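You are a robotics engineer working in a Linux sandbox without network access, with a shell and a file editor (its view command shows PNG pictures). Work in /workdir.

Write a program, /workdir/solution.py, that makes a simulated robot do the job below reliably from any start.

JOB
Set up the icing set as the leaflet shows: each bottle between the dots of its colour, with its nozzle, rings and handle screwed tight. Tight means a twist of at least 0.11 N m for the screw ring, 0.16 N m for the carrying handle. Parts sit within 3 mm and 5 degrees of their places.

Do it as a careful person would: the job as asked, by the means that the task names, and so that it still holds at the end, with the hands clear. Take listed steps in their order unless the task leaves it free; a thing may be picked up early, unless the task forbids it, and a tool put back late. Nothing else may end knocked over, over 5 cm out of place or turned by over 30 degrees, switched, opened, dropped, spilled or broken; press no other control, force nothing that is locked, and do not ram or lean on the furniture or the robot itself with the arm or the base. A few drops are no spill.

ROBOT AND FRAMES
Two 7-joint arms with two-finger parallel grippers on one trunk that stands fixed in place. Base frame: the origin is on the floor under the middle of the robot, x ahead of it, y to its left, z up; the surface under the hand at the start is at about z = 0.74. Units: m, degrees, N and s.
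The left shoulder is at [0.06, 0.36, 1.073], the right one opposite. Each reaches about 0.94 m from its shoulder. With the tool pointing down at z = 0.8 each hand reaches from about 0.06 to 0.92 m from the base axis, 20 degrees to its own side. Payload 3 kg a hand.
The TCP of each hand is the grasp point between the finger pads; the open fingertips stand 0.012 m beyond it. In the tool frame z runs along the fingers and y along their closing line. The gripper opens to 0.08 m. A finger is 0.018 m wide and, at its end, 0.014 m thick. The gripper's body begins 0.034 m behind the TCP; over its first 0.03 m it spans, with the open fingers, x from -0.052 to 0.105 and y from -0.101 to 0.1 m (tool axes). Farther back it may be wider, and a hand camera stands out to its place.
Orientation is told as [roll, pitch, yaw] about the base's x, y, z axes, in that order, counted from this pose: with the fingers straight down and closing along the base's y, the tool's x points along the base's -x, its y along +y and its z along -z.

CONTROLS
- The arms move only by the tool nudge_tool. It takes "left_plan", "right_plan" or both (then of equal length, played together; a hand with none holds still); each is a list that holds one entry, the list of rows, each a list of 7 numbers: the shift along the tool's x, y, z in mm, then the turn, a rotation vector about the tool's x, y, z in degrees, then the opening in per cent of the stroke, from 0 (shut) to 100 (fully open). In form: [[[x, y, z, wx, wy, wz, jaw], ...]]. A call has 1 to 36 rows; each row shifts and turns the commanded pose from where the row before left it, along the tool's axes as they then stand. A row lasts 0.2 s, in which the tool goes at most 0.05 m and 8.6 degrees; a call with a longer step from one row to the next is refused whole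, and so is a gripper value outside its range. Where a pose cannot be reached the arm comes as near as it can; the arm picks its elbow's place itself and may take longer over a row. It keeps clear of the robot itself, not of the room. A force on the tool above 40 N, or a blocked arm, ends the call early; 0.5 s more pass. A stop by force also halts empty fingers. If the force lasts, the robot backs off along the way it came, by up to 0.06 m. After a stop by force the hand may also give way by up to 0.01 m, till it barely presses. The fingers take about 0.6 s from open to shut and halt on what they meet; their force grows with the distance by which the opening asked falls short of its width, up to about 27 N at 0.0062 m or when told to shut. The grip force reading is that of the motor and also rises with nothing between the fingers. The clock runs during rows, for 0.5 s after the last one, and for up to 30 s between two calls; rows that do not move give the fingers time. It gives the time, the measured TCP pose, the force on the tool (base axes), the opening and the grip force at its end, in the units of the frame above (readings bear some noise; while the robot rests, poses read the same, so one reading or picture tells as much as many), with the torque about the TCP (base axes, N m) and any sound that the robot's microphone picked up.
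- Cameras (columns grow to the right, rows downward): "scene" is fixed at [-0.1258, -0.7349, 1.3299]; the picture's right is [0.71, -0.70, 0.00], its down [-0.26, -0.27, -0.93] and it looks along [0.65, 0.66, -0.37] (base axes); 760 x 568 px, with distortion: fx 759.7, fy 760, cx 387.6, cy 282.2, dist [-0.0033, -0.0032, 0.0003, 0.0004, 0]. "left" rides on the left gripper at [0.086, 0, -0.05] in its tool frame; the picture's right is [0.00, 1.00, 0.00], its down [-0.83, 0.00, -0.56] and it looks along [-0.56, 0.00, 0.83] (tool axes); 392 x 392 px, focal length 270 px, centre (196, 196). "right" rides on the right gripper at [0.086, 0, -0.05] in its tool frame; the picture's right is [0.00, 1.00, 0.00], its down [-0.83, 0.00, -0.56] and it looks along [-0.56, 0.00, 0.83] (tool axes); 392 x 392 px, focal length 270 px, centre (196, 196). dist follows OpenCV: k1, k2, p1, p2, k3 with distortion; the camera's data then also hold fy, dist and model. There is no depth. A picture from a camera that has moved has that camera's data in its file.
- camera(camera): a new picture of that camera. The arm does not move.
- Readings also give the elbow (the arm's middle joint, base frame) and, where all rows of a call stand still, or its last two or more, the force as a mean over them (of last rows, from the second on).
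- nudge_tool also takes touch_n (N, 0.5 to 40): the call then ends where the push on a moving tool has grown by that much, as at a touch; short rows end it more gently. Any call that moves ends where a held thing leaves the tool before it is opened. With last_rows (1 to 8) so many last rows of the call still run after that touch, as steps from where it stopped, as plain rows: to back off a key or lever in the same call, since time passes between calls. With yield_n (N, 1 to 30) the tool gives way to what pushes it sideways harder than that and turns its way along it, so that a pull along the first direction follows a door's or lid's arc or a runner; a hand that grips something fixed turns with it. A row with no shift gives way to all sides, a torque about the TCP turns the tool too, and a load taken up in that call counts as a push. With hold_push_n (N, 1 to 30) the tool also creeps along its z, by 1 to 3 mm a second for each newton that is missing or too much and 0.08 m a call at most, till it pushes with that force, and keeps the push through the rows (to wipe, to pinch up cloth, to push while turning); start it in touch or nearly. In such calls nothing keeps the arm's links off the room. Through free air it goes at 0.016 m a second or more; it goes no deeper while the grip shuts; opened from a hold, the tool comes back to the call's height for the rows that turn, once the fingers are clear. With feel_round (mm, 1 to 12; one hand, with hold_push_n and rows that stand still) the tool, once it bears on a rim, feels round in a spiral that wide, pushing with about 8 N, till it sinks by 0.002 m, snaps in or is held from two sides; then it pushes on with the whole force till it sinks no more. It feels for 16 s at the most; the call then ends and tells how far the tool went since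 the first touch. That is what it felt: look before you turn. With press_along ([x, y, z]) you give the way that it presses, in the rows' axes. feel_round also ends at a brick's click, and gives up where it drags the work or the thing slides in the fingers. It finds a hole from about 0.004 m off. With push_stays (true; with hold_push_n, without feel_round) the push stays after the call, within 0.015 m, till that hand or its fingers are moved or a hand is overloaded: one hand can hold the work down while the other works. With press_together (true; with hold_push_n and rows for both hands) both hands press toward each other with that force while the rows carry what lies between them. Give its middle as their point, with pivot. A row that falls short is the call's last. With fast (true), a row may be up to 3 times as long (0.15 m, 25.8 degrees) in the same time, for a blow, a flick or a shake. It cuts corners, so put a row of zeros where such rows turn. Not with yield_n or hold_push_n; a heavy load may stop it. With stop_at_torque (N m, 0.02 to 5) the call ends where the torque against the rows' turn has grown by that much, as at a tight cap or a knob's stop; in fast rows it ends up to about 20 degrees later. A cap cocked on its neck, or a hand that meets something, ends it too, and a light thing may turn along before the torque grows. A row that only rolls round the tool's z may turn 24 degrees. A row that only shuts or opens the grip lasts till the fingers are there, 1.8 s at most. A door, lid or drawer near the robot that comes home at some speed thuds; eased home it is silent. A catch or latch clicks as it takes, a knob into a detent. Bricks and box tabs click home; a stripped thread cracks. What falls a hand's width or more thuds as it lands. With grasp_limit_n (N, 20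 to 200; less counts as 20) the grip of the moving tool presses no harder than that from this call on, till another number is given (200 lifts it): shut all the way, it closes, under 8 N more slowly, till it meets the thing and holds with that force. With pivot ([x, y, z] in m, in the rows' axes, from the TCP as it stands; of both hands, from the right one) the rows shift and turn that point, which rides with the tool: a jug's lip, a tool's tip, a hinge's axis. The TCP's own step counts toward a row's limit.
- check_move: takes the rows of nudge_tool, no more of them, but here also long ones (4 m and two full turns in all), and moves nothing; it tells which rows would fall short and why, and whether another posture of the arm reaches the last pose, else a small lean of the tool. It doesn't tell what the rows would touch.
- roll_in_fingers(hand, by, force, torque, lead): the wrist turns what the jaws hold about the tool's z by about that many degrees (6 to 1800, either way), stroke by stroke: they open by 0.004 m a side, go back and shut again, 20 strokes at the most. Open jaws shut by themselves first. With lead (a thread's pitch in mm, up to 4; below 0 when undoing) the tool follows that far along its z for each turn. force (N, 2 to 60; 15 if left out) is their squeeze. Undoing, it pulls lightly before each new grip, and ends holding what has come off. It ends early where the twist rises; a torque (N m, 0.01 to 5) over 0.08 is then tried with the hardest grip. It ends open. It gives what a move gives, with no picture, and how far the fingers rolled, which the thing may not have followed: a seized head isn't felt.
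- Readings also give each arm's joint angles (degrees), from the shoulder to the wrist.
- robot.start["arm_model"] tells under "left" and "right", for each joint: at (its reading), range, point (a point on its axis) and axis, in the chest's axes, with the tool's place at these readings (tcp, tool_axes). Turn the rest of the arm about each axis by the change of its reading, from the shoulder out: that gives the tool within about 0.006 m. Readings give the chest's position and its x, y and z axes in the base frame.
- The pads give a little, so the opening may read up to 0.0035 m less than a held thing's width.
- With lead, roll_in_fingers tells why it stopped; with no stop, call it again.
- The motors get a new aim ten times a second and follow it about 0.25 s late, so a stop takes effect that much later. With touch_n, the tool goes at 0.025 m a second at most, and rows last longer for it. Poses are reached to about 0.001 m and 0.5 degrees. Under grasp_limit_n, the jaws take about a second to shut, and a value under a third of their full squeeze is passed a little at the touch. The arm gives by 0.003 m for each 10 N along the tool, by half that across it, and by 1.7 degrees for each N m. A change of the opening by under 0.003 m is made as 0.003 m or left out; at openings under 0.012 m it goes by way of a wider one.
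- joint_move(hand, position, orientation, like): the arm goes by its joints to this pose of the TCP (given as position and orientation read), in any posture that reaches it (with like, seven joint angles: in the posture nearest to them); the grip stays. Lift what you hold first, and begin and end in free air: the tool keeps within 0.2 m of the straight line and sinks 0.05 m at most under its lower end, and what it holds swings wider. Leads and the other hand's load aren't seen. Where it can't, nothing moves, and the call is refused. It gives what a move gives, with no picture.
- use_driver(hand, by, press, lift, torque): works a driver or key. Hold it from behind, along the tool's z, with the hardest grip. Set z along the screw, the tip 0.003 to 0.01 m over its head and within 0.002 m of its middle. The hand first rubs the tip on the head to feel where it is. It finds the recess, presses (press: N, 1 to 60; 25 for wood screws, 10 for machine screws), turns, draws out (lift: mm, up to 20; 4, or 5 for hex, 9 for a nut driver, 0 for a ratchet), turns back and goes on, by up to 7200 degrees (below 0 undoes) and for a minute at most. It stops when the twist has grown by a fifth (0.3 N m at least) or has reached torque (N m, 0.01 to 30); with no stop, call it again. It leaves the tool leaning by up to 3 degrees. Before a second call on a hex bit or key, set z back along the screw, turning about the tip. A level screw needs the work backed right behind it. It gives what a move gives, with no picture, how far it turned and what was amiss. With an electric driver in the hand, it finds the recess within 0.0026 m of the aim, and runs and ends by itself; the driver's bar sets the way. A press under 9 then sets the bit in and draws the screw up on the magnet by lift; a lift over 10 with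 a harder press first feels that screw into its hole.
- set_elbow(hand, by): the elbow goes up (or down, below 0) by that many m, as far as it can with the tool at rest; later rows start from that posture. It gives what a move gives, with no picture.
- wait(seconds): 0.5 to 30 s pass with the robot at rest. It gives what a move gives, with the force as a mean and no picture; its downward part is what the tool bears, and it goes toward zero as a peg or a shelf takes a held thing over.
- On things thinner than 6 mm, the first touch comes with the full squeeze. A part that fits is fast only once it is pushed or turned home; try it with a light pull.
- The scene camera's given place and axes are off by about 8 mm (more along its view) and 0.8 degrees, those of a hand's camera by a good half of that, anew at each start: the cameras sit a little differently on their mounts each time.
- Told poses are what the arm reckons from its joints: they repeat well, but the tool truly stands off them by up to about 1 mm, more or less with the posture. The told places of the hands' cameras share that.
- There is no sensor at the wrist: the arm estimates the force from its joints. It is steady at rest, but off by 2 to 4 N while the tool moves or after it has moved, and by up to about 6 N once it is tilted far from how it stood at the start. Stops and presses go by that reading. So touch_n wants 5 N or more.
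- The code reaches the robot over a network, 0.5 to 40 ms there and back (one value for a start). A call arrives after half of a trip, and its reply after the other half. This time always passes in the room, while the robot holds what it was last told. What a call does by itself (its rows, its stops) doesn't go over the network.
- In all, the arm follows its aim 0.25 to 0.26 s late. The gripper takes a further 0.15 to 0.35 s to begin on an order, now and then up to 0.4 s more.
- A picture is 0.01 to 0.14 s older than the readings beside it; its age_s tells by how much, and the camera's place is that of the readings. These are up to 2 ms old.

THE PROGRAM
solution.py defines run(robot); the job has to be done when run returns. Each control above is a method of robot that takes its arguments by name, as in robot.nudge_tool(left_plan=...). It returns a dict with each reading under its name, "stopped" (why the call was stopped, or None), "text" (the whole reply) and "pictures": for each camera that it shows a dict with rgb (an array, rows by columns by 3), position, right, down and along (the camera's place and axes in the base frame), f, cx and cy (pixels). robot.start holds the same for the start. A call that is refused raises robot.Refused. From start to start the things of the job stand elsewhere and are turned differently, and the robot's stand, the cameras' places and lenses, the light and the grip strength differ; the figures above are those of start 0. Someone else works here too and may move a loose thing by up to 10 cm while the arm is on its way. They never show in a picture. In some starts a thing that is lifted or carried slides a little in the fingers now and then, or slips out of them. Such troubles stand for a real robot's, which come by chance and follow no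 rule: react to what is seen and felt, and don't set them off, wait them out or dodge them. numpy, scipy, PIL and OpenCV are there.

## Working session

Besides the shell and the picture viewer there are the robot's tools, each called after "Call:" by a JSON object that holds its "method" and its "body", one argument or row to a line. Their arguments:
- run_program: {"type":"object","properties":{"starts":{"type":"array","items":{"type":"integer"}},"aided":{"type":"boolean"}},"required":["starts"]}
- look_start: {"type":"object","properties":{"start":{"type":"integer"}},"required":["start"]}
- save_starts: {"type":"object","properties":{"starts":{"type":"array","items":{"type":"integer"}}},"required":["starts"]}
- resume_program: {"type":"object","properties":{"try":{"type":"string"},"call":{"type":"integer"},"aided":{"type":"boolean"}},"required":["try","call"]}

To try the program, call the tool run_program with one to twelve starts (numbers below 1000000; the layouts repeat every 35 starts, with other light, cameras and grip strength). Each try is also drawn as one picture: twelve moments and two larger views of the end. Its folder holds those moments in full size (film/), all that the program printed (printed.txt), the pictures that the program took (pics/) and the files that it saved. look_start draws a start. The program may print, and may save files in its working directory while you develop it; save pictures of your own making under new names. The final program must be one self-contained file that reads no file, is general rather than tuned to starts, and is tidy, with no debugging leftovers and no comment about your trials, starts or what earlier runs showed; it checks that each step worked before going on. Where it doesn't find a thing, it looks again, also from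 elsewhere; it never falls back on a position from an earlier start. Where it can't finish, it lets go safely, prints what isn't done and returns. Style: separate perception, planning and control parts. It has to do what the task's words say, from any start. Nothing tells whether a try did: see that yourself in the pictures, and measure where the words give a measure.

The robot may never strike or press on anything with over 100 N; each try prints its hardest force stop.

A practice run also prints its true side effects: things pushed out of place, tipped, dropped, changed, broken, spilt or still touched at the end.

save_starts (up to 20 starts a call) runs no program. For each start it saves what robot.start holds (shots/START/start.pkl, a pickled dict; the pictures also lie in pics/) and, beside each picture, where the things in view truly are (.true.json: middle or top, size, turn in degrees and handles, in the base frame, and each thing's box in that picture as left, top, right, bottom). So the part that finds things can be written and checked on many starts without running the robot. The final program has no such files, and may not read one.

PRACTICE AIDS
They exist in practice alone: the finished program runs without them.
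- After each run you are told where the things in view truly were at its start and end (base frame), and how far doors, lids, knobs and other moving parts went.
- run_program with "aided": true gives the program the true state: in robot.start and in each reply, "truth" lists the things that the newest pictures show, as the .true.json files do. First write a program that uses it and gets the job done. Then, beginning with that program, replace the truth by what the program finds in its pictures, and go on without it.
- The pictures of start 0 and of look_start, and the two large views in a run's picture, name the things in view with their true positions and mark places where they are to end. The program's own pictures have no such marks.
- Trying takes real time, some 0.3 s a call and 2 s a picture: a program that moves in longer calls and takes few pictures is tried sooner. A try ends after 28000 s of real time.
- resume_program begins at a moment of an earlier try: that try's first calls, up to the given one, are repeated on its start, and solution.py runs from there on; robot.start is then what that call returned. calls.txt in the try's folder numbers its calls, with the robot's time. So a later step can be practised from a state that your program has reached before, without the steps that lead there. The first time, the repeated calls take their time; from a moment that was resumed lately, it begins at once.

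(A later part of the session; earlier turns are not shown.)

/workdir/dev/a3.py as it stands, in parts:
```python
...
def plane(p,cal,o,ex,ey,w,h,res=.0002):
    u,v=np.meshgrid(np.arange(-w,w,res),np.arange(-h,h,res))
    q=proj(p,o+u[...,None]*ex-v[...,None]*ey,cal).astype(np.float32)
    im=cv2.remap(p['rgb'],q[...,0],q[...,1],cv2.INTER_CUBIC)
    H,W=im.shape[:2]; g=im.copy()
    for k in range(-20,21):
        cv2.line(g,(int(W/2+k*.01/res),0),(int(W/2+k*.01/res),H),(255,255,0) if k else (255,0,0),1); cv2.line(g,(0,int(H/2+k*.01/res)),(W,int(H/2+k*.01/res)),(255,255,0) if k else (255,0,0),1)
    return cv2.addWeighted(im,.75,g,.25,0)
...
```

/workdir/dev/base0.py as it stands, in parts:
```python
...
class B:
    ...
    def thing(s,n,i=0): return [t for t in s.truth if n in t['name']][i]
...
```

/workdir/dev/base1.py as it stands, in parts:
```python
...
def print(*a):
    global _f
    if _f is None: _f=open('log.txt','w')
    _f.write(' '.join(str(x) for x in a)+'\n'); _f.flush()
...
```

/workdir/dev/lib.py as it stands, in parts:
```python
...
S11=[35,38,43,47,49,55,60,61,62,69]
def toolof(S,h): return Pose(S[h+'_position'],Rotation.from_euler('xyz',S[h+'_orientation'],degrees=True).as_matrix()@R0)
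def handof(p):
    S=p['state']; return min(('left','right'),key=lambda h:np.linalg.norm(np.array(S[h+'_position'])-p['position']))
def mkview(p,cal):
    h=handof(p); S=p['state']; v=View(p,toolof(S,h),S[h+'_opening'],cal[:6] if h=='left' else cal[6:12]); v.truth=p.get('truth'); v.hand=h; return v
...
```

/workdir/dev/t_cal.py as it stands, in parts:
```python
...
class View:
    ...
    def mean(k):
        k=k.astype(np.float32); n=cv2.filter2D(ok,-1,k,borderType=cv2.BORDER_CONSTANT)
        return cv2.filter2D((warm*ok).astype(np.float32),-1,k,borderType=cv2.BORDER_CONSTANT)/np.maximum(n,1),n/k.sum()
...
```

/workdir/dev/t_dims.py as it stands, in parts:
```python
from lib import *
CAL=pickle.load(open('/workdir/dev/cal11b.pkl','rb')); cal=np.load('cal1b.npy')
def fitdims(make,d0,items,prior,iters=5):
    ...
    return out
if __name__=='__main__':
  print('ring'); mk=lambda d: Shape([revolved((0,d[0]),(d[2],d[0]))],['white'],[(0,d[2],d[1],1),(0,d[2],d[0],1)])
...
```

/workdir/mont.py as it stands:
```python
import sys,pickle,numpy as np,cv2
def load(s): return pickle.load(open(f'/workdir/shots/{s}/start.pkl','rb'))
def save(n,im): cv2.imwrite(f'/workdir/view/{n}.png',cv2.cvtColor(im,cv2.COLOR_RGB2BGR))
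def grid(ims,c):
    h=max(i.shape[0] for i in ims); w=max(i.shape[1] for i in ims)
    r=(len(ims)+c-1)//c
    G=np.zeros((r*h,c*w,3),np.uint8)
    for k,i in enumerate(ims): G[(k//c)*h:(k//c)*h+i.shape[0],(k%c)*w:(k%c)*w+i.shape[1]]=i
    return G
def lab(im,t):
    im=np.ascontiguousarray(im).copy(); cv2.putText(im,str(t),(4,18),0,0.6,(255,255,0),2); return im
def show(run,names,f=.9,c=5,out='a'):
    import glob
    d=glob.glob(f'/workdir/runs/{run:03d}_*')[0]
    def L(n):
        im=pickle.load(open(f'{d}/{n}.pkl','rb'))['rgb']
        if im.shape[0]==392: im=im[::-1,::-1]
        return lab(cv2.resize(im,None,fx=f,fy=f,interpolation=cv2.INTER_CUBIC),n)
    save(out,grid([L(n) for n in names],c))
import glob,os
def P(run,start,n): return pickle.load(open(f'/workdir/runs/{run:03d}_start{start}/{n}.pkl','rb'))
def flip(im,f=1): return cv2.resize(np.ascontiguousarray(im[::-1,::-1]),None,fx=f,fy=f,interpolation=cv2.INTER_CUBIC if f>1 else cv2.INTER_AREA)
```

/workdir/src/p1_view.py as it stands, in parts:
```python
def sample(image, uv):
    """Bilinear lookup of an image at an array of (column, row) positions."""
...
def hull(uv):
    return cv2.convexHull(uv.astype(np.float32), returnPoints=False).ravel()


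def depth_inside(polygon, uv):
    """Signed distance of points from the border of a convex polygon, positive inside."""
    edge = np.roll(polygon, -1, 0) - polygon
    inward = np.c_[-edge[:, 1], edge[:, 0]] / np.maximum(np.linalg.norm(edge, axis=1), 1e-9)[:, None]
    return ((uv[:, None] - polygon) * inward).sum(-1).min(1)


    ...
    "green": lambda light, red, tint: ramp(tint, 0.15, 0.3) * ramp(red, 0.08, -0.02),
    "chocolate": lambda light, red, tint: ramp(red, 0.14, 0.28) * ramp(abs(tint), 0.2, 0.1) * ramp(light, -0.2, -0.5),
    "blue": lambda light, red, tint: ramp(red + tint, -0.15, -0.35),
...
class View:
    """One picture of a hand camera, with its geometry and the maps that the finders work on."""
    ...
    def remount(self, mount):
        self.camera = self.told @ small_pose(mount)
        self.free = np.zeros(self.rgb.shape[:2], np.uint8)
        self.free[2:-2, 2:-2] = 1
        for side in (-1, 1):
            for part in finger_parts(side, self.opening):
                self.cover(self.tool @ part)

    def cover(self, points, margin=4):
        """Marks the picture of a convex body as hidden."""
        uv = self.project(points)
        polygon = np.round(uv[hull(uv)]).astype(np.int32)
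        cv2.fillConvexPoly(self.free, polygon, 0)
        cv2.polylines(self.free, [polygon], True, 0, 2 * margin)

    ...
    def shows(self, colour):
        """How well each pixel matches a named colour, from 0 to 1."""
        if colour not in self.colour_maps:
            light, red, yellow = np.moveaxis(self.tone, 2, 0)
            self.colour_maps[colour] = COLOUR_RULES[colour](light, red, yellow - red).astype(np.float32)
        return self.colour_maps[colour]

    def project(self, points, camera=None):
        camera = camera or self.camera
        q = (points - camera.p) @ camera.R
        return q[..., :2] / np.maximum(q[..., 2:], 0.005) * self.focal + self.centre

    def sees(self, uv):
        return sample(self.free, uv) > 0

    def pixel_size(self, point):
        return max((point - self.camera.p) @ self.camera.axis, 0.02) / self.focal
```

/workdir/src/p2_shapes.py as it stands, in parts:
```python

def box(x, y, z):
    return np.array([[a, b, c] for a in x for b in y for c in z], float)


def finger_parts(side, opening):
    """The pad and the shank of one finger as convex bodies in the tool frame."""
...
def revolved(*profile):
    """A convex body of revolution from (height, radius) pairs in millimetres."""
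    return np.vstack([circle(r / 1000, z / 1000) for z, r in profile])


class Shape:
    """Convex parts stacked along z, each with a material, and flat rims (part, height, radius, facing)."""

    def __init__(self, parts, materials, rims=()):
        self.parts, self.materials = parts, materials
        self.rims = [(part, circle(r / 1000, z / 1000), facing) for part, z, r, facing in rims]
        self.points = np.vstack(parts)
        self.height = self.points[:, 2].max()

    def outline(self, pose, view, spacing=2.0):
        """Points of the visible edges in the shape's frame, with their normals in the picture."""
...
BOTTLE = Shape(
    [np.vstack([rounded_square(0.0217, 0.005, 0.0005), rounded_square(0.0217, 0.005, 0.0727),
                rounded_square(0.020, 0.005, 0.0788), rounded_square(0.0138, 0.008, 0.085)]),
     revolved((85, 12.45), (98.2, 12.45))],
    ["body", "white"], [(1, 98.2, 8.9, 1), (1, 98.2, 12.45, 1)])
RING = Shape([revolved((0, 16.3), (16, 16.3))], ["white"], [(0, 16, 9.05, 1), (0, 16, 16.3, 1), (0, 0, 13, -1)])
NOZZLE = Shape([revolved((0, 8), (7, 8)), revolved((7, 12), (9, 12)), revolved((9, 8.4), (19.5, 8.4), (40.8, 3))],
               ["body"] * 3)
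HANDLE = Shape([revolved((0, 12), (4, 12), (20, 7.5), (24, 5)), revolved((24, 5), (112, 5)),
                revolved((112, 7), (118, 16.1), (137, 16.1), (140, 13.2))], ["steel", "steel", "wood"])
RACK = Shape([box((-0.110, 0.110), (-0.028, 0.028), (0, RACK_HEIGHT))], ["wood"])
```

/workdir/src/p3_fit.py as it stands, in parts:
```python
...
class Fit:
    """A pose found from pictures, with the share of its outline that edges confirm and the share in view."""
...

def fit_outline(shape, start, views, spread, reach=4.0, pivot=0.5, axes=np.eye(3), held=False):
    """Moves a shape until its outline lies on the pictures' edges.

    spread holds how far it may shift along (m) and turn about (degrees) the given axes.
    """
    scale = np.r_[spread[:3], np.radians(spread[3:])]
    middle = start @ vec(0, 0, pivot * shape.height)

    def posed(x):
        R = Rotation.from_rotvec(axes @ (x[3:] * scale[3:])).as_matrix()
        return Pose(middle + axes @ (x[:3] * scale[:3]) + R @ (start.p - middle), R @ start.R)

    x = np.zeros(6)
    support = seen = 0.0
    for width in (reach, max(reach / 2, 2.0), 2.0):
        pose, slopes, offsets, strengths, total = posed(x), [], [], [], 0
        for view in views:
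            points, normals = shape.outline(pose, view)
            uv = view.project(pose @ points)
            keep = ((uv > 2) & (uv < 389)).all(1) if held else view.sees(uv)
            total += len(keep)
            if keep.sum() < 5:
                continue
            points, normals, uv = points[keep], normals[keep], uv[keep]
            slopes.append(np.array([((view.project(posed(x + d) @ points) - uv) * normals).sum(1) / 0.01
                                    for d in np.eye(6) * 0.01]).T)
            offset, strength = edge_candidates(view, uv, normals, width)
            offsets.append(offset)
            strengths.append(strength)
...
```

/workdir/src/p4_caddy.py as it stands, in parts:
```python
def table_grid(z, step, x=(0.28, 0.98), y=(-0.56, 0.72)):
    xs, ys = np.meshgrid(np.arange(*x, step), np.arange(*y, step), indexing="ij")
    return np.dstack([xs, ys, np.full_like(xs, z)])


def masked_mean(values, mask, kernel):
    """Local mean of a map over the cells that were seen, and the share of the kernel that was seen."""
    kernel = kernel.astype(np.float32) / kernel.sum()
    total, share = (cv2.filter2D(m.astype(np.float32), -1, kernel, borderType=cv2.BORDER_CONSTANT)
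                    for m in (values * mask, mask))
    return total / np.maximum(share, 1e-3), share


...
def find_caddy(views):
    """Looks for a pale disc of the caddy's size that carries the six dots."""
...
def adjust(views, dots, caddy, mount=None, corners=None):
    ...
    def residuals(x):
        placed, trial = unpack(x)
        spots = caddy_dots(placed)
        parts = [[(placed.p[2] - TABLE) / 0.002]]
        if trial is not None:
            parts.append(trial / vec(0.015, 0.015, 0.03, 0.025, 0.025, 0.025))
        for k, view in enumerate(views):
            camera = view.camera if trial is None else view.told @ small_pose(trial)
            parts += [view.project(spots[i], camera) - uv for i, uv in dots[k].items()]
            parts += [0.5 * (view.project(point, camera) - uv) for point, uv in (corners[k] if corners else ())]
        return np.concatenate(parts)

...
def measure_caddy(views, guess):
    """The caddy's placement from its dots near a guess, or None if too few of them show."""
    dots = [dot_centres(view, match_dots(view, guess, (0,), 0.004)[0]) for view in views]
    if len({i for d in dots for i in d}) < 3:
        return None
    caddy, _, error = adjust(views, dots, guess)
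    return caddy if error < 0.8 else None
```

```bash
cd /workdir && cat > src/p0_head.py <<'E'
"""Sets up the icing set: bottles into the caddy, nozzles into the bottles, rings and handle screwed tight.

The file has three parts. Perception finds the things in the hand cameras' pictures, planning chooses hands,
grasps and paths, and control moves the arms and checks every step. Units are metres and degrees.
"""
import cv2
import numpy as np
from scipy import ndimage
from scipy.optimize import least_squares
from scipy.spatial import ConvexHull
from scipy.spatial.transform import Rotation

# The set, as its leaflet shows it. COLOURS runs anticlockwise round the caddy.
COLOURS = ("pink", "green", "chocolate")
NOZZLE_FOR = {"pink": "gold", "green": "blue", "chocolate": "silver"}
TABLE = 0.740
CADDY_RADIUS, CADDY_HEIGHT, STUD_HEIGHT = 0.0937, 0.035, 0.049
POCKET_CIRCLE, POCKET_FLOOR = 0.055, 0.010
DOT_RADIUS, DOT_CIRCLE, DOT_SPREAD, DOT_HEIGHT = 0.007, 0.072, 29.0, 0.0355
RACK_HEIGHT, RACK_HOLES, RACK_PEG, SPIGOT = 0.014, (-0.085, -0.030, 0.025), 0.083, 0.007
LEAFLET_WIDTH, LEAFLET_HEIGHT, LEAFLET_DEPTH = 0.42, 0.265, 0.135
NECK_TOP, RING_SEAT = 0.098, 0.089

# The robot.
SIDES = {"left": 1, "right": -1}
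STROKE = 0.08
PAD_CORNER = np.array([0.009, 0.0093, 0.009])
CAMERA_PLACE, CAMERA_PITCH = np.array([0.086, 0.0, -0.05]), 34.0
TOOL_DOWN = np.diag([-1.0, 1.0, -1.0])
UP = np.array([0.0, 0.0, 1.0])


# ----------------------------------------------------------------------------------------------------------------
# Geometry
# ----------------------------------------------------------------------------------------------------------------

def vec(*values):
    return np.array(values, float)


def unit(v):
    return v / max(np.linalg.norm(v), 1e-12)


def turn(axis, degrees):
    return Rotation.from_rotvec(unit(np.asarray(axis, float)) * np.radians(degrees)).as_matrix()


def turn_between(a, b):
    """The rotation vector of the shortest turn from one direction to another."""
    return unit(np.cross(a, b)) * np.radians(angle_between(a, b))


def angle_between(a, b):
    return np.degrees(np.arccos(np.clip(unit(a) @ unit(b), -1, 1)))


def heading(degrees):
    return vec(np.cos(np.radians(degrees)), np.sin(np.radians(degrees)), 0)


def bearing(v):
    return np.degrees(np.arctan2(v[1], v[0]))


def wrap(degrees, period=360):
    return (degrees + period / 2) % period - period / 2


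def ramp(x, low, high):
    return np.clip((x - low) / (high - low), 0, 1)


def circle(radius, z, n=32):
    t = np.arange(n) * 2 * np.pi / n
    return np.c_[radius * np.cos(t), radius * np.sin(t), np.full(n, z)]


def box(x, y, z):
    return np.array([[a, b, c] for a in x for b in y for c in z], float)


class Pose:
    """A rigid placement: origin p and axes R (columns)."""

    def __init__(self, p, R=np.eye(3)):
        self.p, self.R = np.array(p, float), np.array(R, float)

    def __matmul__(self, other):
        if isinstance(other, Pose):
            return Pose(self.p + self.R @ other.p, self.R @ other.R)
        return np.asarray(other) @ self.R.T + self.p

    def inverse(self):
        return Pose(-self.R.T @ self.p, self.R.T)

    def shifted(self, d):
        return Pose(self.p + d, self.R)

    def backed(self, distance):
        return self.shifted(-distance * self.axis)

    def gap(self, other):
        """Distance and angle to another pose."""
        return np.linalg.norm(other.p - self.p), np.degrees(Rotation.from_matrix(self.R.T @ other.R).magnitude())

    @property
    def axis(self):
        return self.R[:, 2]


def small_pose(x):
    return Pose(x[:3], Rotation.from_rotvec(x[3:6]).as_matrix())


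# ----------------------------------------------------------------------------------------------------------------
# Perception
# ----------------------------------------------------------------------------------------------------------------
E
python - <<'E'
import re
s=open('/workdir/src/p1_view.py').read().lstrip('\n'); open('/workdir/src/p1_view.py','w').write('\n'+s)
s=open('/workdir/src/p2_shapes.py').read()
s=s.replace('''def box(x, y, z):
    return np.array([[a, b, c] for a in x for b in y for c in z], float)


''','')
s=s.replace('''class Shape:''','''def skin_of(part, step):
    """Points spread over the surface of a convex body."""
    planes = np.unique(ConvexHull(part).equations.round(6), axis=0)
    axes = [np.linspace(a, b, int((b - a) / step) + 2) for a, b in zip(part.min(0), part.max(0))]
    points = np.stack(np.meshgrid(*axes), -1).reshape(-1, 3)
    beyond = points @ planes[:, :3].T + planes[:, 3]
    depth, face = beyond.max(1), beyond.argmax(1)
    return (points - depth[:, None] * planes[face, :3])[np.abs(depth) < step / 2]


class Shape:''')
s=s.replace("rims=()):","rims=(), step=0.004):")
s=s.replace("        self.height = self.points[:, 2].max()\n","        self.height = self.points[:, 2].max()\n        self.skin = np.vstack([skin_of(part, step) for part in parts])\n")
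s=s.replace('''RACK = Shape([box((-0.110, 0.110), (-0.028, 0.028), (0, RACK_HEIGHT))], ["wood"])
''','''RACK = Shape([box((-0.110, 0.110), (-0.028, 0.028), (0, RACK_HEIGHT))], ["wood"], step=0.006)
CADDY = Shape([revolved((0, 94), (35, 94)), revolved((35, 4), (49, 4))], ["marble", "steel"], step=0.008)
NOZZLED_BOTTLE = Shape(BOTTLE.parts + [part + (NECK_TOP - SPIGOT) * UP for part in NOZZLE.parts[1:]],
                       BOTTLE.materials + ["nozzle"] * 2)
CAP = Shape([RING.parts[0], revolved((16, 8.4), (21.5, 8.4), (42.8, 3))], ["white", "nozzle"], [(0, 16, 16.3, 1)])
''')
open('/workdir/src/p2_shapes.py','w').write(s)
s=open('/workdir/src/p3_fit.py').read()
s=s.replace("reach=4.0, pivot=0.5, axes=np.eye(3), held=False):","reach=4.0, pivot=None, axes=np.eye(3), floor=0.0, held=False):")
s=s.replace("""given axes.
""","""given axes; edges below floor are
    taken as hidden.
""")
s=s.replace("    middle = start @ vec(0, 0, pivot * shape.height)\n","    middle = start @ vec(0, 0, shape.height / 2) if pivot is None else pivot\n")
s=s.replace("""            uv = view.project(pose @ points)
            keep = ((uv > 2) & (uv < 389)).all(1) if held else view.sees(uv)
""","""            above = (start @ points)[:, 2] > floor
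            points, normals = points[above], normals[above]
            uv = view.project(pose @ points)
            keep = ((uv > 2) & (uv < view.rgb.shape[0] - 3)).all(1) if held else view.sees(uv)
""")
open('/workdir/src/p3_fit.py','w').write(s)
s=open('/workdir/src/p4_caddy.py').read()
s=s.replace("""        parts = [[(placed.p[2] - TABLE) / 0.002]]
        if trial is not None:
""","""        parts = [[(placed.p[2] - TABLE) / 0.002]]
        if trial is None:
            parts.append(x / vec(0.01, 0.01, 0.01, 0.02))
        else:
""")
s=s.replace("    if len({i for d in dots for i in d}) < 3:","    if len({i for d in dots for i in d}) < 2:")
open('/workdir/src/p4_caddy.py','w').write(s)
E
cat > src/p5_find.py <<'E'


def find_table(views):
    """The outline of the blue table top, as a convex polygon."""
    grid = table_grid(TABLE, 0.006, x=(0.2, 1.2), y=(-0.8, 0.9))
    blue = np.max([sample(view.shows("table"), view.project(grid)) * view.sees(view.project(grid))
                   for view in views], 0) > 0.7
    labels, _ = ndimage.label(ndimage.binary_opening(blue, iterations=3))
    cells = grid[labels == 1 + np.bincount(labels.ravel())[1:].argmax()][:, :2]
    return cells[hull(cells)]


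def find_leaflet(views):
    """The middle of the leaflet's foot edge, with x pointing behind it: a pale strip with table before it."""
    step = 0.004
    grid = table_grid(TABLE, step, x=(0.45, 1.05))
    uvs = [view.project(grid) for view in views]
    table, pale = (np.max([sample(view.shows(c), uv) * view.sees(uv) for view, uv in zip(views, uvs)], 0)
                   for c in ("table", "white"))
    evidence = (pale * (1 - table) - table).astype(np.float32)
    cells = np.dstack([*np.mgrid[-64:65, -64:65] * step, np.zeros((129, 129))])
    best = (0.35, None)
    for direction in range(-44, 45, 2):
        behind, aside, _ = np.moveaxis(cells @ turn(UP, direction), 2, 0)
        board = (behind > 0) & (behind < 0.024) & (abs(aside) < LEAFLET_WIDTH / 2)
        around = (behind > -0.016) & (behind < 0.024) & (abs(aside) < LEAFLET_WIDTH / 2 + 0.03) & ~board
        kernel = (board / board.sum() - around / around.sum()) / 2
        score = cv2.filter2D(evidence, -1, kernel.astype(np.float32), borderType=cv2.BORDER_CONSTANT)
        if score.max() > best[0]:
            best = (score.max(), Pose(grid.reshape(-1, 3)[score.argmax()], turn(UP, direction)))
    return best[1]


class Kind:
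    """What a sort of part looks like and how it can come to rest.

    patch holds points of its coloured portion and size that portion's radius; rests holds, for each way of
    resting, the tilt, the height of the patch's middle and the headings that look different.
    """

    def __init__(self, name, shape, patch, size, rests):
        self.name, self.shape, self.patch, self.size, self.rests = name, shape, patch, size, rests
        self.middle = vec(0, 0, patch[:, 2].mean())

    def resting(self, middle, tilt, direction):
        R = turn(UP, direction) @ turn((0, 1, 0), tilt)
        return Pose(middle - R @ self.middle, R)


KINDS = {kind.name: kind for kind in (
    Kind("bottle", BOTTLE, box((-0.014, 0, 0.014), (-0.014, 0, 0.014), (0.05, 0.06, 0.07)), 0.022,
         [(0, 0.06, range(0, 90, 10)), (90, 0.022, range(0, 360, 10))]),
    Kind("ring", RING, circle(0.0145, 0.008, 12), 0.016,
         [(0, 0.008, (0,)), (180, 0.008, (0,)), (90, 0.0163, range(0, 360, 15))]),
    Kind("nozzle", NOZZLE, np.vstack([circle(0.004, z, 6) for z in (0.012, 0.018, 0.024)]), 0.010,
         [(0, 0.018, (0,)), (106, 0.009, range(0, 360, 15))]),
    Kind("handle", HANDLE, np.vstack([circle(0.009, z, 8) for z in (0.122, 0.128, 0.134)]), 0.015,
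         [(0, 0.128, (0,)), (88, 0.016, range(0, 360, 6)), (96, 0.016, range(0, 360, 6))]),
    Kind("rack", RACK, box(np.linspace(-0.1, 0.1, 9), (-0.02, 0.02), (RACK_HEIGHT,)), 0.09,
         [(0, RACK_HEIGHT, range(0, 180, 4))]))}


def colour_share(kind, colour, pose, views):
    uvs = [view.project(pose @ kind.patch) for view in views]
    values = np.concatenate([sample(view.shows(colour), uv)[view.sees(uv)] for view, uv in zip(views, uvs)])
    return values.mean() if len(values) else 0.0


def colour_spots(views, colour, z, size):
    """The places at one height where the views agree on a patch of a colour and size, best first."""
    step = 0.003
    grid = table_grid(z, step)
    uvs = [view.project(grid) for view in views]
    seen = np.array([view.sees(uv) for view, uv in zip(views, uvs)])
    shown = np.array([sample(view.shows(colour), uv) for view, uv in zip(views, uvs)])
    agreed = ((shown * seen).sum(0) / np.maximum(seen.sum(0), 1)) ** 2
    n = int(size / step) + 1
    radius = np.hypot(*np.mgrid[-2 * n:2 * n + 1, -2 * n:2 * n + 1]) * step / size
    inner, share = masked_mean(agreed, seen.any(0), radius <= 1)
    outer, _ = masked_mean(agreed, seen.any(0), (radius > 1.4) & (radius < 2))
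    score = cv2.GaussianBlur((inner - 0.8 * outer) * ramp(share, 0.2, 0.6), (0, 0), 1.0)
    peaks = (score == ndimage.maximum_filter(score, 2 * n + 1)) & (score > 0.05)
    return grid[peaks][np.argsort(-score[peaks])]


def slide_outline(shape, pose, views, reach):
    """Slides a shape level with the table to where its outline runs best along the pictures' edges."""
    step = max(1.2 * min(view.pixel_size(pose.p) for view in views), reach / 12)
    offsets = np.arange(-(reach // step), reach // step + 1) * step
    shifts = np.array([[a, b, 0] for a in offsets for b in offsets])
    total, count = np.zeros(len(shifts)), 30
    for view in views:
        points, normals = shape.outline(pose, view, 3.0)
        keep = view.sees(view.project(pose @ points))
        if keep.any():
            nx, ny = normals[keep].T
            grain = sample(view.grain, view.project(pose @ points[keep] + shifts[:, None]))
            total += grain[..., 0] @ (nx * nx - ny * ny) + grain[..., 1] @ (2 * nx * ny)
            count += keep.sum()
    return total.max() / count, pose.shifted(shifts[total.argmax()])


def is_upright(pose):
    return pose.axis[2] > 0.97


def share_in_view(shape, pose, view):
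    return view.sees(view.project(pose @ shape.points)).mean()


def refit(kind, colour, pose, views, floor=0.0, shape=None, height_slack=0.0007):
    """Fits a part near a known pose and rates the result by its edges and its colour."""
    shape = shape or kind.shape
    views = [view for view in views if share_in_view(shape, pose, view) > 0.25]
    if not views:
        return Fit(pose, 0.0, 0.0)
    if abs(pose.axis[2]) > 0.995:
        spread, axes = vec(0.003, 0.003, height_slack, 0.3, 0.3, 5), np.eye(3)
    else:
        spread, axes = vec(0.003, 0.003, 0.004, 0.1, 4, 5), turn(UP, bearing(pose.axis))
    reach = np.clip(0.003 / min(view.pixel_size(pose.p) for view in views), 3, 7)
    fit = fit_outline(shape, pose, views, spread, reach, axes=axes, floor=floor)
    fit.support *= ramp(colour_share(kind, colour, fit.pose, views), 0.03, 0.3) * ramp(fit.seen, 0.1, 0.4)
    return fit


def fit_held(part, grip, view):
    """Fits a part in the fingers, allowing for a slide downward or along the fingers."""
    guess = view.tool @ grip
    sag = unit(-UP + view.tool.R[:, 1] * view.tool.R[2, 1])
    fits = [fit_outline(part.kind.shape, guess.shifted(sag * slide), [view], vec(0.001, 0.0006, 0.0015, 0.4, 1.5, 0.7),
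                        7.0, view.tool.p, view.tool.R, held=True) for slide in (0, 0.004, 0.008)]
    return max(zip(fits, (0.03, 0, 0)), key=lambda f: f[0].support + f[1])[0]


class Part:
    """One loose thing. pose is None while its place is unknown; seated is set once it is on the caddy."""

    def __init__(self, kind, colour):
        self.kind, self.colour = KINDS[kind], colour
        self.name = f"{colour} {kind}" if kind in ("bottle", "nozzle") else kind
        self.pose, self.seated = None, False

    @property
    def middle(self):
        return self.pose @ self.kind.middle

    def contains(self, point):
        x, y, z = self.pose.inverse() @ point
        return any(body[:, 2].min() - 0.003 < z < body[:, 2].max() + 0.003 and np.hypot(x, y) < body[:, 1].max() + 0.003
                   for body in self.kind.shape.parts)


class Scene:
    """Where everything is believed to be."""

    FOUND = 0.5

    def __init__(self):
        self.caddy = self.leaflet = self.table = None
        self.rack, self.handle = Part("rack", "wood"), Part("handle", "chocolate")
        self.bottles = {colour: Part("bottle", colour) for colour in COLOURS}
        self.nozzles = {colour: Part("nozzle", NOZZLE_FOR[colour]) for colour in COLOURS}
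        self.rings = [Part("ring", "white") for _ in COLOURS]
        self.parts = [*self.bottles.values(), *self.rings, self.handle, *self.nozzles.values()]

    def others(self, part):
        return [other for other in self.parts if other is not part and other.pose is not None]

    def pocket(self, colour):
        angle = 120 * COLOURS.index(colour)
        return self.caddy @ Pose(POCKET_CIRCLE * heading(angle) + POCKET_FLOOR * UP, turn(UP, angle))

    def on_table(self, point, margin=0.0):
        behind, aside, _ = self.leaflet.inverse() @ point
        hidden = behind > -margin and abs(aside) < LEAFLET_WIDTH / 2 + margin
        return not hidden and depth_inside(self.table, point[None, :2])[0] > margin

    def over_caddy(self, point, margin=0.0):
        return np.linalg.norm((point - self.caddy.p)[:2]) < CADDY_RADIUS + margin

    def over_rack(self, point, margin=0.0):
        if self.rack.pose is None:
            return False
        x, y, _ = self.rack.pose.inverse() @ point
        return abs(x) < 0.110 + margin and abs(y) < 0.028 + margin

    def floor_under(self, point):
        """The height of the surface that a thing at this point would rest on."""
        return TABLE + (CADDY_HEIGHT if self.over_caddy(point) else RACK_HEIGHT if self.over_rack(point) else 0)

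    def rack_places(self, part):
        """Poses of a nozzle in the rack's holes, whichever way round the rack stands."""
        if self.rack.pose is None or part.kind.name != "nozzle":
            return []
        return [Pose(self.rack.pose @ vec(way * x, 0, RACK_HEIGHT - SPIGOT)) for x in RACK_HOLES for way in (-1, 1)]

    def candidates(self, part, views, near=None):
        """Fits of a part in some views, best first, leaving out what other parts account for."""
        kind, others = part.kind, self.others(part)

        def possible(point):
            return (self.on_table(point) and not any(other.contains(point) for other in others)
                    and (near is None or np.linalg.norm((point - near)[:2]) < 0.16))

        trials = [(0.1, [pose]) for pose in self.rack_places(part) if possible(pose @ kind.middle)]
        for floor in (0,) if part is self.rack else (0, RACK_HEIGHT, CADDY_HEIGHT):
            for tilt, height, directions in kind.rests:
                spots = [spot for spot in colour_spots(views, part.colour, TABLE + floor + height, kind.size)[:40]
                         if possible(spot) and (part is self.rack or any(
                             np.isclose(self.floor_under(spot + d), TABLE + floor) for d in circle(0.012, 0, 6)))]
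                trials += [(0.0, [kind.resting(spot, tilt, d) for d in directions]) for spot in spots[:4]]
        slid = []
        for bonus, poses in trials:
            seeing = [view for view in views if view.sees(view.project(poses[0] @ kind.patch)).mean() > 0.4]
            if seeing:
                reach = 0.005 if bonus else min(0.6 * kind.size + 0.002, 0.02)
                score, pose = max((slide_outline(kind.shape, p, seeing, reach) for p in poses), key=lambda s: s[0])
                slid.append((score + bonus, bonus, pose))
        rated = []
        for _, bonus, pose in sorted(slid, key=lambda s: -s[0])[:10]:
            fit = refit(kind, part.colour, pose, views, floor=TABLE + RACK_HEIGHT - 0.001 if bonus else 0.0)
            if possible(fit.pose @ kind.middle):
                rated.append((fit.support + bonus, fit))
        return [fit for _, fit in sorted(rated, key=lambda r: -r[0])]

    def find(self, part, views, near=None):
        """Searches some views for a part and notes its pose if it is there."""
        fits = self.candidates(part, views, near)
        if fits and fits[0].support > self.FOUND:
            part.pose = fits[0].pose
            return True
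        return False

    def confirm(self, part, views):
        """Measures a loose part anew where it is believed to be; False if it isn't there."""
        in_hole = part.kind.name == "nozzle" and is_upright(part.pose) and self.over_rack(part.pose.p)
        fit = refit(part.kind, part.colour, part.pose, views, floor=TABLE + RACK_HEIGHT - 0.001 if in_hole else 0.0)
        if fit.support > self.FOUND:
            part.pose = fit.pose
        return fit.support > self.FOUND

    def read(self, views):
        """Finds the rack and every loose part whose place is unknown."""
        self.find(self.rack, views)
        for part in self.parts:
            if part.pose is None:
                self.find(part, views)
E
cat > dev/t_find.py <<'E'
from lib import *
import time,json
CAL=pickle.load(open('/workdir/dev/cal11b.pkl','rb'))
def report(part,fits,T,n=3):
    key={'ring':'screw','handle':'handle','rack':'rack'}.get(part.kind.name,part.colour); s=''
    for f in fits[:n]:
        m=f.pose@vec(0,0,part.kind.shape.height/2); t=min((t for t in T if key in t['name']),key=lambda t:np.linalg.norm(m-t['centre']))
        s+=' | %.2f %s t%.0f/%d'%(f.support,np.round((m-t['centre'])*1e3).astype(int),np.degrees(np.arccos(f.pose.axis[2]))//1,t['tilt'])
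    return s
if __name__=='__main__':
  for st in [int(a) for a in sys.argv[1:]] or S11:
    V=[mkview(P(11,st,n),CAL[st]) for n in ['sl0','sl1','sr0','sr1']]
    T=sum([v.truth for v in V],[])+json.load(open(f'/workdir/shots/{st%35}/pics/000_scene.true.json'))['things']
    S=Scene(); S.leaflet=L=find_leaflet(V); tl=[t for t in T if 'leaflet' in t['name']][0]; S.caddy=find_caddy(V); S.table=find_table(V)
    print(st,'leaflet',np.round(turn(UP,tl['yaw']+90).T@(L.p-tl['centre']),3),round(bearing(L.R[:,0])-tl['yaw']-90,1),'table',S.table.min(0).round(2),S.table.max(0).round(2))
    for p in [S.rack]+S.parts:
        t1=time.time(); F=S.candidates(p,V)
        if F and F[0].support>.5: p.pose=F[0].pose
        G=[F[0]]+[f for f in F[1:] if np.linalg.norm(f.pose.p-F[0].pose.p)>.004] if F else []
        print('  %-16s %.1fs'%(p.name,time.time()-t1),report(p,G,T,2))
E
cd dev; (python t_find.py 35 38 43 47 49 > /tmp/a.txt 2>&1 &  python t_find.py 55 60 61 62 69 > /tmp/b.txt 2>&1; wait); cat /tmp/a.txt /tmp/b.txt | grep -v "bottle"; grep -h bottle /tmp/a.txt /tmp/b.txt | cut -c26-50 | sort | head -4
```

```text
35 leaflet [-0.095  0.002 -0.133] 0.0 table [ 0.34 -0.36] [0.99 0.76]
  rack             1.1s  | 0.95 [ 1  0 -6] t0/0
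  ring             1.8s  | 0.93 [0 0 1] t0/0 | 0.91 [0 0 1] t0/0
  ring             2.0s  | 0.91 [0 0 1] t0/0 | 0.90 [-1  0  1] t0/0
  ring             1.7s  | 0.90 [-1  0  1] t0/0 | 0.69 [-42 183   6] t92/0
  handle           6.1s  | 0.57 [0 0 0] t87/87 | 0.53 [-2  0  6] t92/87
  gold nozzle      0.7s  | 0.85 [0 0 0] t0/0 | 0.69 [-3  0  7] t0/0
  blue nozzle      0.6s  | 0.95 [0 0 0] t0/0 | 0.73 [-2  0  7] t0/0
  silver nozzle    2.1s  | 0.88 [0 0 0] t0/0 | 0.60 [-2  1  7] t0/0
38 leaflet [-0.098 -0.002 -0.133] 1.0 table [ 0.34 -0.45] [0.98 0.74]
  rack             1.0s  | 0.83 [ 0  0 -6] t0/0 | 0.26 [247 743  -6] t0/0
  ring             1.8s  | 0.93 [0 0 0] t0/0 | 0.90 [0 0 0] t0/0
  ring             1.7s  | 0.90 [0 0 0] t0/0 | 0.88 [0 0 1] t0/0
  ring             1.6s  | 0.88 [0 0 1] t0/0 | 0.49 [0 0 1] t179/0
  handle           7.2s  | 0.62 [-1 -2  6] t86/81 | 0.53 [ 0  0 18] t98/81
  gold nozzle      0.8s  | 0.85 [0 1 1] t0/0 | 0.61 [-2  3  7] t0/0
  blue nozzle      0.8s  | 0.94 [0 0 1] t0/0 | 0.68 [-2  1  6] t0/0
  silver nozzle    2.3s  | 0.73 [1 0 1] t0/0 | 0.62 [-2  0  7] t0/0
43 leaflet [-0.093 -0.    -0.133] -1.0 table [ 0.35 -0.51] [0.98 0.69]
  rack             0.8s  | 0.77 [ 1  0 -6] t0/0
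  ring             2.1s  | 0.92 [ 1 -1  0] t0/0 | 0.88 [0 0 0] t0/0
  ring             1.7s  | 0.92 [1 0 1] t0/0 | 0.88 [0 0 0] t0/0
  ring             1.3s  | 0.88 [0 0 0] t0/0 | 0.57 [316 610   9] t89/0
  handle           5.0s  | 0.66 [ 2  0 -3] t89/94 | 0.64 [ 1 -1  1] t93/94
  gold nozzle      0.7s  | 0.81 [2 0 1] t0/0 | 0.76 [-1  0  7] t0/0
  blue nozzle      0.6s  | 0.96 [2 0 1] t0/0 | 0.91 [ 8 -1 -7] t108/0
  silver nozzle    1.6s  | 0.85 [1 0 1] t0/0 | 0.61 [ 8 -3 -8] t106/0
47 leaflet [-0.095  0.    -0.133] -1.0 table [ 0.35 -0.36] [0.99 0.74]
  rack             0.8s  | 0.69 [ 1  0 -6] t0/0 | 0.16 [302 106  -6] t0/0
  ring             1.7s  | 0.90 [0 1 1] t0/0 | 0.86 [1 1 0] t0/0
  ring             2.3s  | 0.86 [1 1 0] t0/0 | 0.86 [0 1 1] t0/0
  ring             2.6s  | 0.86 [0 1 1] t0/0 | 0.74 [ 30 448   1] t0/0
  handle           14.3s  | 0.72 [0 0 0] t0/0 | 0.41 [-138  662  -14] t0/0
  gold nozzle      0.9s  | 0.80 [0 1 0] t0/0 | 0.67 [-2  2  7] t0/0
  blue nozzle      1.2s  | 0.89 [0 1 1] t0/0 | 0.68 [-1  1  6] t0/0
  silver nozzle    2.4s  | 0.85 [1 1 0] t0/0 | 0.49 [-140  410   29] t0/0
49 leaflet [-0.095 -0.001 -0.133] 0.0 table [ 0.34 -0.51] [0.99 0.69]
  rack             1.3s  | 0.68 [ 2  0 -6] t0/0
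  ring             2.0s  | 0.95 [ 1 -1  0] t0/0 | 0.93 [0 0 1] t0/0
  ring             2.5s  | 0.93 [0 0 1] t0/0 | 0.91 [0 0 0] t0/0
  ring             2.9s  | 0.91 [0 0 0] t0/0 | 0.56 [ 74 137  45] t89/0
  handle           5.6s  | 0.93 [1 0 0] t0/0 | 0.44 [-166  876  -70] t88/0
  gold nozzle      0.7s  | 0.91 [2 0 0] t0/0 | 0.65 [0 1 7] t0/0
  blue nozzle      0.7s  | 0.96 [1 0 1] t0/0 | 0.64 [-1  1  7] t0/0
  silver nozzle    1.5s  | 0.85 [2 0 1] t0/0 | 0.44 [-212  271   28] t0/0
55 leaflet [-0.096 -0.001 -0.133] 0.0 table [ 0.34 -0.5 ] [1.   0.69]
  rack             0.3s  | 0.89 [ 1 -1 -6] t0/0
  ring             1.7s  | 0.94 [-1  0  1] t0/0 | 0.91 [ 0 -1  0] t0/0
  ring             1.9s  | 0.91 [ 0 -1  0] t0/0 | 0.88 [1 0 1] t0/0
  ring             1.6s  | 0.88 [1 0 1] t0/0 | 0.50 [106 -12  43] t92/0
  handle           4.9s  | 0.58 [1 0 2] t95/94 | 0.58 [ 0  3 -6] t89/94
  gold nozzle      0.6s  | 0.87 [0 0 0] t0/0 | 0.86 [-5  0  7] t0/0
  blue nozzle      0.7s  | 0.94 [1 1 0] t0/0 | 0.75 [-3  1  7] t0/0
  silver nozzle    1.6s  | 0.79 [1 1 0] t0/0 | 0.82 [-4  0  7] t0/0
60 leaflet [-0.097 -0.004 -0.133] 1.0 table [ 0.34 -0.4 ] [1.   0.74]
  rack             0.4s  | 0.76 [ 1  1 -6] t0/0
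  ring             1.7s  | 0.86 [0 1 0] t0/0 | 0.86 [1 1 1] t0/0
  ring             2.1s  | 0.86 [1 1 1] t0/0 | 0.83 [0 1 1] t0/0
  ring             2.1s  | 0.83 [0 1 1] t0/0 | 0.52 [-27 246  13] t89/0
  handle           7.2s  | 0.59 [ 1  1 -4] t89/92 | 0.57 [0 1 5] t96/92
  gold nozzle      0.5s  | 0.76 [1 1 0] t0/0 | 0.75 [ 5  1 -5] t106/0
  blue nozzle      0.5s  | 0.92 [1 0 0] t0/0 | 0.89 [ 6 -1 -6] t108/0
  silver nozzle    2.4s  | 0.81 [0 1 0] t0/0 | 0.50 [ 5 -6 -8] t104/0
Traceback (most recent call last):
  File "/workdir/dev/t_find.py", line 14, in <module>
    S=Scene(); S.leaflet=L=find_leaflet(V); tl=[t for t in T if 'leaflet' in t['name']][0]; S.caddy=find_caddy(V); S.table=find_table(V)
                                               ~~~~~~~~~~~~~~~~~~~~~~~~~~~~~~~~~~~~~~~~^^^
IndexError: list index out of range
| 0.71 [ 0 -1  0] t0/0 | 
| 0.77 [-1  0  1] t0/0 | 
| 0.77 [0 0 0] t0/0 | 0.3
| 0.77 [1 2 0] t0/0 | 0.4
```

```bash
cd /workdir && cat > src/p6_plan.py <<'E'


# ----------------------------------------------------------------------------------------------------------------
# Planning
# ----------------------------------------------------------------------------------------------------------------

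def shoulder(side):
    return vec(0.06, 0.36 * SIDES[side], 1.073)


def parking_pose(side):
    return Pose(vec(0.34, 0.47 * SIDES[side], 1.08), TOOL_DOWN)


def posture(side, tool):
    """For an arm with its elbow up: distance from shoulder to wrist, and the angles of the last three joints."""
    base, z = shoulder(side), tool.axis
    flange = tool.p - 0.2068 * z
    forearm = unit(flange - base)
    for _ in range(3):
        line = flange - 0.088 * unit(forearm - (forearm @ z) * z) - base
        stretch = np.linalg.norm(line)
        dip = np.arccos(np.clip((stretch ** 2 + 0.3928 ** 2 - 0.3266 ** 2) / (2 * stretch * 0.3928), -1, 1)) + 0.211
        across = unit(vec(-line[1], line[0], 0))
        forearm = (np.cos(dip) * line + np.sin(dip) * np.cross(across, line)) / stretch
    hinge = unit(np.cross(forearm, z))
    twist = np.degrees(np.arctan2(np.cross(across, hinge) @ forearm, across @ hinge))
    roll = np.degrees(np.arctan2(hinge @ tool.R[:, 0], hinge @ tool.R[:, 1]))
    middle = 45 * SIDES[side]
    return stretch, twist, angle_between(forearm, z), middle + wrap(roll - middle)


def strain(side, tool):
    """How awkward a tool pose is for an arm; infinite where it is out of reach."""
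    stretch, twist, bend, roll = posture(side, tool)
    off_middle = abs(roll - 45 * SIDES[side])
    if not (0.2 < stretch < 0.712 and abs(twist) < 125 and 15 < bend < 155 and off_middle < 157):
        return np.inf
    return (2 * ramp(stretch, 0.685, 0.712) ** 2 + ramp(stretch, 0.33, 0.2) + ramp(off_middle, 110, 157)
            + 0.3 * off_middle / 160 + ramp(abs(twist), 60, 125) + ramp(bend, 120, 155) + ramp(bend, 35, 15))


def gripper_blocks(opening):
    """The gripper as boxes (low corner, high corner) in the tool frame; the first two are the fingertips."""
    fingers = [((-0.009, 0, -0.007), (0.009, 0.0145, 0.011)), ((-0.011, 0.008, -0.020), (0.011, 0.028, -0.007)),
               ((-0.014, 0.016, -0.034), (0.014, 0.042, -0.020))]
    blocks = [np.sort((np.array(f) + vec(0, opening / 2, 0)) * vec(1, side, 1), 0) for f in fingers for side in (-1, 1)]
    return np.array(blocks + [((-0.036, -0.101, -0.11), (0.036, 0.101, -0.034)),
                              ((-0.052, -0.05, -0.11), (0.107, 0.05, -0.034)),
                              ((-0.06, -0.06, -0.27), (0.06, 0.06, -0.11))])


def block_distance(blocks, points):
    """The least signed distance between boxes and points in the boxes' frame."""
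    if not len(points):
        return 1.0
    beyond = np.abs(points[:, None] - blocks.mean(1)) - (blocks[:, 1] - blocks[:, 0]) / 2
    return (np.linalg.norm(np.maximum(beyond, 0), axis=2) + np.minimum(beyond.max(2), 0)).min()


class Obstacles:
    """All that one hand has to keep clear of, as points, with the table as a plane."""

    def __init__(self, scene, side, without=None):
        parked = parking_pose("left" if side == "right" else "right").p
        clouds = [parked + circle(0.11, z, 16) for z in np.arange(0, 0.45, 0.04)]
        if scene.caddy is not None:
            clouds.append(scene.caddy @ CADDY.skin)
        clouds += [part.pose @ part.kind.shape.skin for part in scene.others(without) + [scene.rack]
                   if part.pose is not None]
        if scene.leaflet is not None:
            clouds.append(scene.leaflet @ np.array([[t * LEAFLET_DEPTH, y * LEAFLET_WIDTH, t * LEAFLET_HEIGHT]
                                                    for t in np.linspace(0, 1, 25) for y in np.linspace(-0.5, 0.5, 35)]))
        if scene.table is not None:
            for a, b in zip(scene.table, np.roll(scene.table, -1, 0)):
                if unit(b - a)[0] < -0.9 and a[1] > 0.5:
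                    clouds += [np.c_[np.linspace(a, b, int(np.linalg.norm(b - a) / 0.03) + 2, axis=0)] @ np.eye(2, 3)
                               + z * UP for z in np.arange(TABLE, 1.25, 0.03)]
        self.points = np.vstack(clouds)

    def distance(self, pose, blocks, reach=0.05):
        local = (self.points - pose.p) @ pose.R
        close = ((local > blocks[:, 0].min(0) - reach) & (local < blocks[:, 1].max(0) + reach)).all(1)
        return min(block_distance(blocks, local[close]), reach)

    def clearance(self, tool, opening, load=None):
        """The gap between the gripper, with a load (part, grip) if given, and the nearest obstacle."""
        blocks = gripper_blocks(opening)
        lowest = tool.p[2] + (blocks * tool.R[2]).min(1).sum(1) - TABLE
        gap = min(self.distance(tool, blocks[2:]), self.distance(tool, blocks[:2]) + 0.002,
                  lowest[2:].min() - 0.003, lowest[:2].min() + 0.015 * (lowest[:2].min() > 0.0015))
        if load is not None:
            shape, pose = load[0].kind.shape, tool @ load[1]
            gap = min(gap, self.distance(pose, np.array([(body.min(0), body.max(0)) for body in shape.parts])),
                      (pose @ shape.points)[:, 2].min() - TABLE)
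        return gap


class Grasp:
    """A way to hold a part: how high on its axis, at what angle to the axis, and the jaw openings."""

    def __init__(self, height, angle, width, opening):
        self.height, self.angle, self.width, self.opening = height, angle, width, opening

    def tool(self, pose, around):
        """The tool's pose for a part at pose, turned about the part's axis by around."""
        return pose @ Pose(self.height * UP, turn(UP, around) @ turn((0, 1, 0), self.angle) @ TOOL_DOWN)


def both_ways(*angles):
    return sorted({way * angle for angle in angles for way in (-1, 1)})


def grasps_for(part):
    kind, upright = part.kind.name, is_upright(part.pose)
    if kind == "bottle":
        return ([Grasp(0.071, a, 0.0439, 0.057) for a in both_ways(0, 8, 16)] if upright else
                [Grasp(0.060, a, 0.0439, 0.057) for a in both_ways(72, 80, 90)])
    if kind == "ring":
        return [Grasp(0.015 + abs(a) * 0.0001, a, 0.0332, w) for a in both_ways(0, 8, 16, 24) for w in (0.047, 0.040)]
    if kind == "nozzle":
        return ([Grasp(0.0225 + abs(a) * 0.00008, a, 0.0164, w) for a in both_ways(0, 7, 14, 21, 28)
                 for w in (0.034, 0.025)] if upright else [])
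    return ([Grasp(0.131, a, 0.0307, 0.05) for a in both_ways(0, 10, 20, 30)] if upright else
            [Grasp(h, a, 0.009, 0.028) for h in (0.07, 0.085, 0.098) for a in both_ways(72, 81, 90, 99, 108)])


class Move:
    """A planned transfer: the hand, its grasp, the tool's poses for taking and placing, and the part's goal."""

    def __init__(self, cost, side, grasp, take, place, goal):
        self.cost, self.side, self.grasp, self.take, self.place, self.goal = cost, side, grasp, take, place, goal


class Planner:
    HOVER = 0.10

    def __init__(self, scene):
        self.scene = scene

    def stances(self, side, part, pose, grasp, obstacles, most_lean=180):
        """The ways (cost, tool pose) in which a hand can hold a part at a pose and get away again, best first."""
        own = pose @ part.kind.shape.skin
        options = []
        for around in range(0, 360, 90 if part.kind.name == "bottle" else 10):
            tool = grasp.tool(pose, around)
            lean = angle_between(tool.axis, -UP)
            if lean <= most_lean:
                options.append((max(strain(side, tool), strain(side, tool.backed(self.HOVER)))
                                + 0.03 * min(lean, 30), tool))
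        rated = []
        for cost, tool in sorted(options, key=lambda o: o[0]):
            if cost == np.inf or (rated and cost > min(r[0] for r in rated)):
                break
            gap = min(obstacles.clearance(tool.backed(d), grasp.opening) for d in (0, 0.02, 0.05, self.HOVER))
            gap = min(gap, block_distance(gripper_blocks(grasp.opening)[6:], tool.inverse() @ own) + 0.005)
            if gap > 0.002:
                rated.append((cost + 3 * ramp(gap, 0.016, 0.002) ** 2, tool))
        return sorted(rated, key=lambda r: r[0])

    def plan(self, part, goals, sides=SIDES, straight=False):
        """The best transfer of a part to one of some goals (cost, pose); straight keeps the tool on its axis."""
        best = None
        for side in sides:
            obstacles = Obstacles(self.scene, side, part)
            for grasp in grasps_for(part):
                narrow = 1.0 * (grasp.opening - grasp.width < 0.01)
                if (straight and grasp.angle) or (best and narrow > best.cost):
                    continue
                for taking, take in self.stances(side, part, part.pose, grasp, obstacles, 35)[:1]:
                    for extra, goal in goals:
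                        if best and narrow + taking + extra > best.cost:
                            break
                        for placing, place in self.stances(side, part, goal, grasp, obstacles)[:1]:
                            cost = narrow + taking + placing + extra
                            if best is None or cost < best.cost:
                                best = Move(cost, side, grasp, take, place, goal)
        return best

    def free_spots(self, part, count=3):
        """Bare places on the table that both hands reach well, as (cost, point), best first."""
        scene = self.scene
        things = np.vstack([scene.caddy @ CADDY.skin] + [other.pose @ other.kind.shape.skin for other
                                                          in scene.others(part) + [scene.rack] if other.pose is not None])
        spots = []
        for point in box(np.arange(0.40, 0.66, 0.02), np.arange(-0.16, 0.3, 0.02), (TABLE,)):
            room = np.linalg.norm((things - point)[:, :2], axis=1).min()
            if room > 0.04 and scene.on_table(point, 0.04):
                spots.append((2 * ramp(room, 0.13, 0.04) + 3 * np.linalg.norm(point[:2] - (0.46, 0)), point))
        chosen = []
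        for cost, point in sorted(spots, key=lambda s: s[0]):
            if len(chosen) < count and all(np.linalg.norm(point - other) > 0.06 for _, other in chosen):
                chosen.append((cost, point))
        return chosen

    def plan_relay(self, part, sides=SIDES):
        """A transfer to a bare place: standing the part up there if it can, else laying it down handily."""
        spots = self.free_spots(part)
        move = self.plan(part, [(cost, Pose(point)) for cost, point in spots], sides)
        if move or is_upright(part.pose):
            return move
        tilt, height, _ = part.kind.rests[1]
        lying = [(cost, part.kind.resting(point + height * UP, tilt, 180)) for cost, point in spots]
        return self.plan(part, [(cost, pose.shifted(vec(-0.04, 0, 0))) for cost, pose in lying], sides)

    def viewpoint(self, side, target, distance, swing=0, elevation=65):
        """A tool pose from which the hand's camera looks at a point, as near to the wish as is possible."""
        obstacles = Obstacles(self.scene, side)
        outward = bearing(target - shoulder(side))
        for easing in np.linspace(0, 1, 6):
            for farther in (0, 0.05, 0.1):
                direction = outward + SIDES[side] * swing * (1 - 0.5 * easing)
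                steepness = elevation + (40 - elevation) * easing
                R = turn(UP, direction) @ turn((0, 1, 0), steepness + CAMERA_PITCH - 90) @ TOOL_DOWN
                along = R @ vec(-np.sin(np.radians(CAMERA_PITCH)), 0, np.cos(np.radians(CAMERA_PITCH)))
                tool = Pose(target - along * (distance + farther) - R @ CAMERA_PLACE, R)
                if strain(side, tool) < 2 and obstacles.clearance(tool, STROKE) > 0.03:
                    return tool
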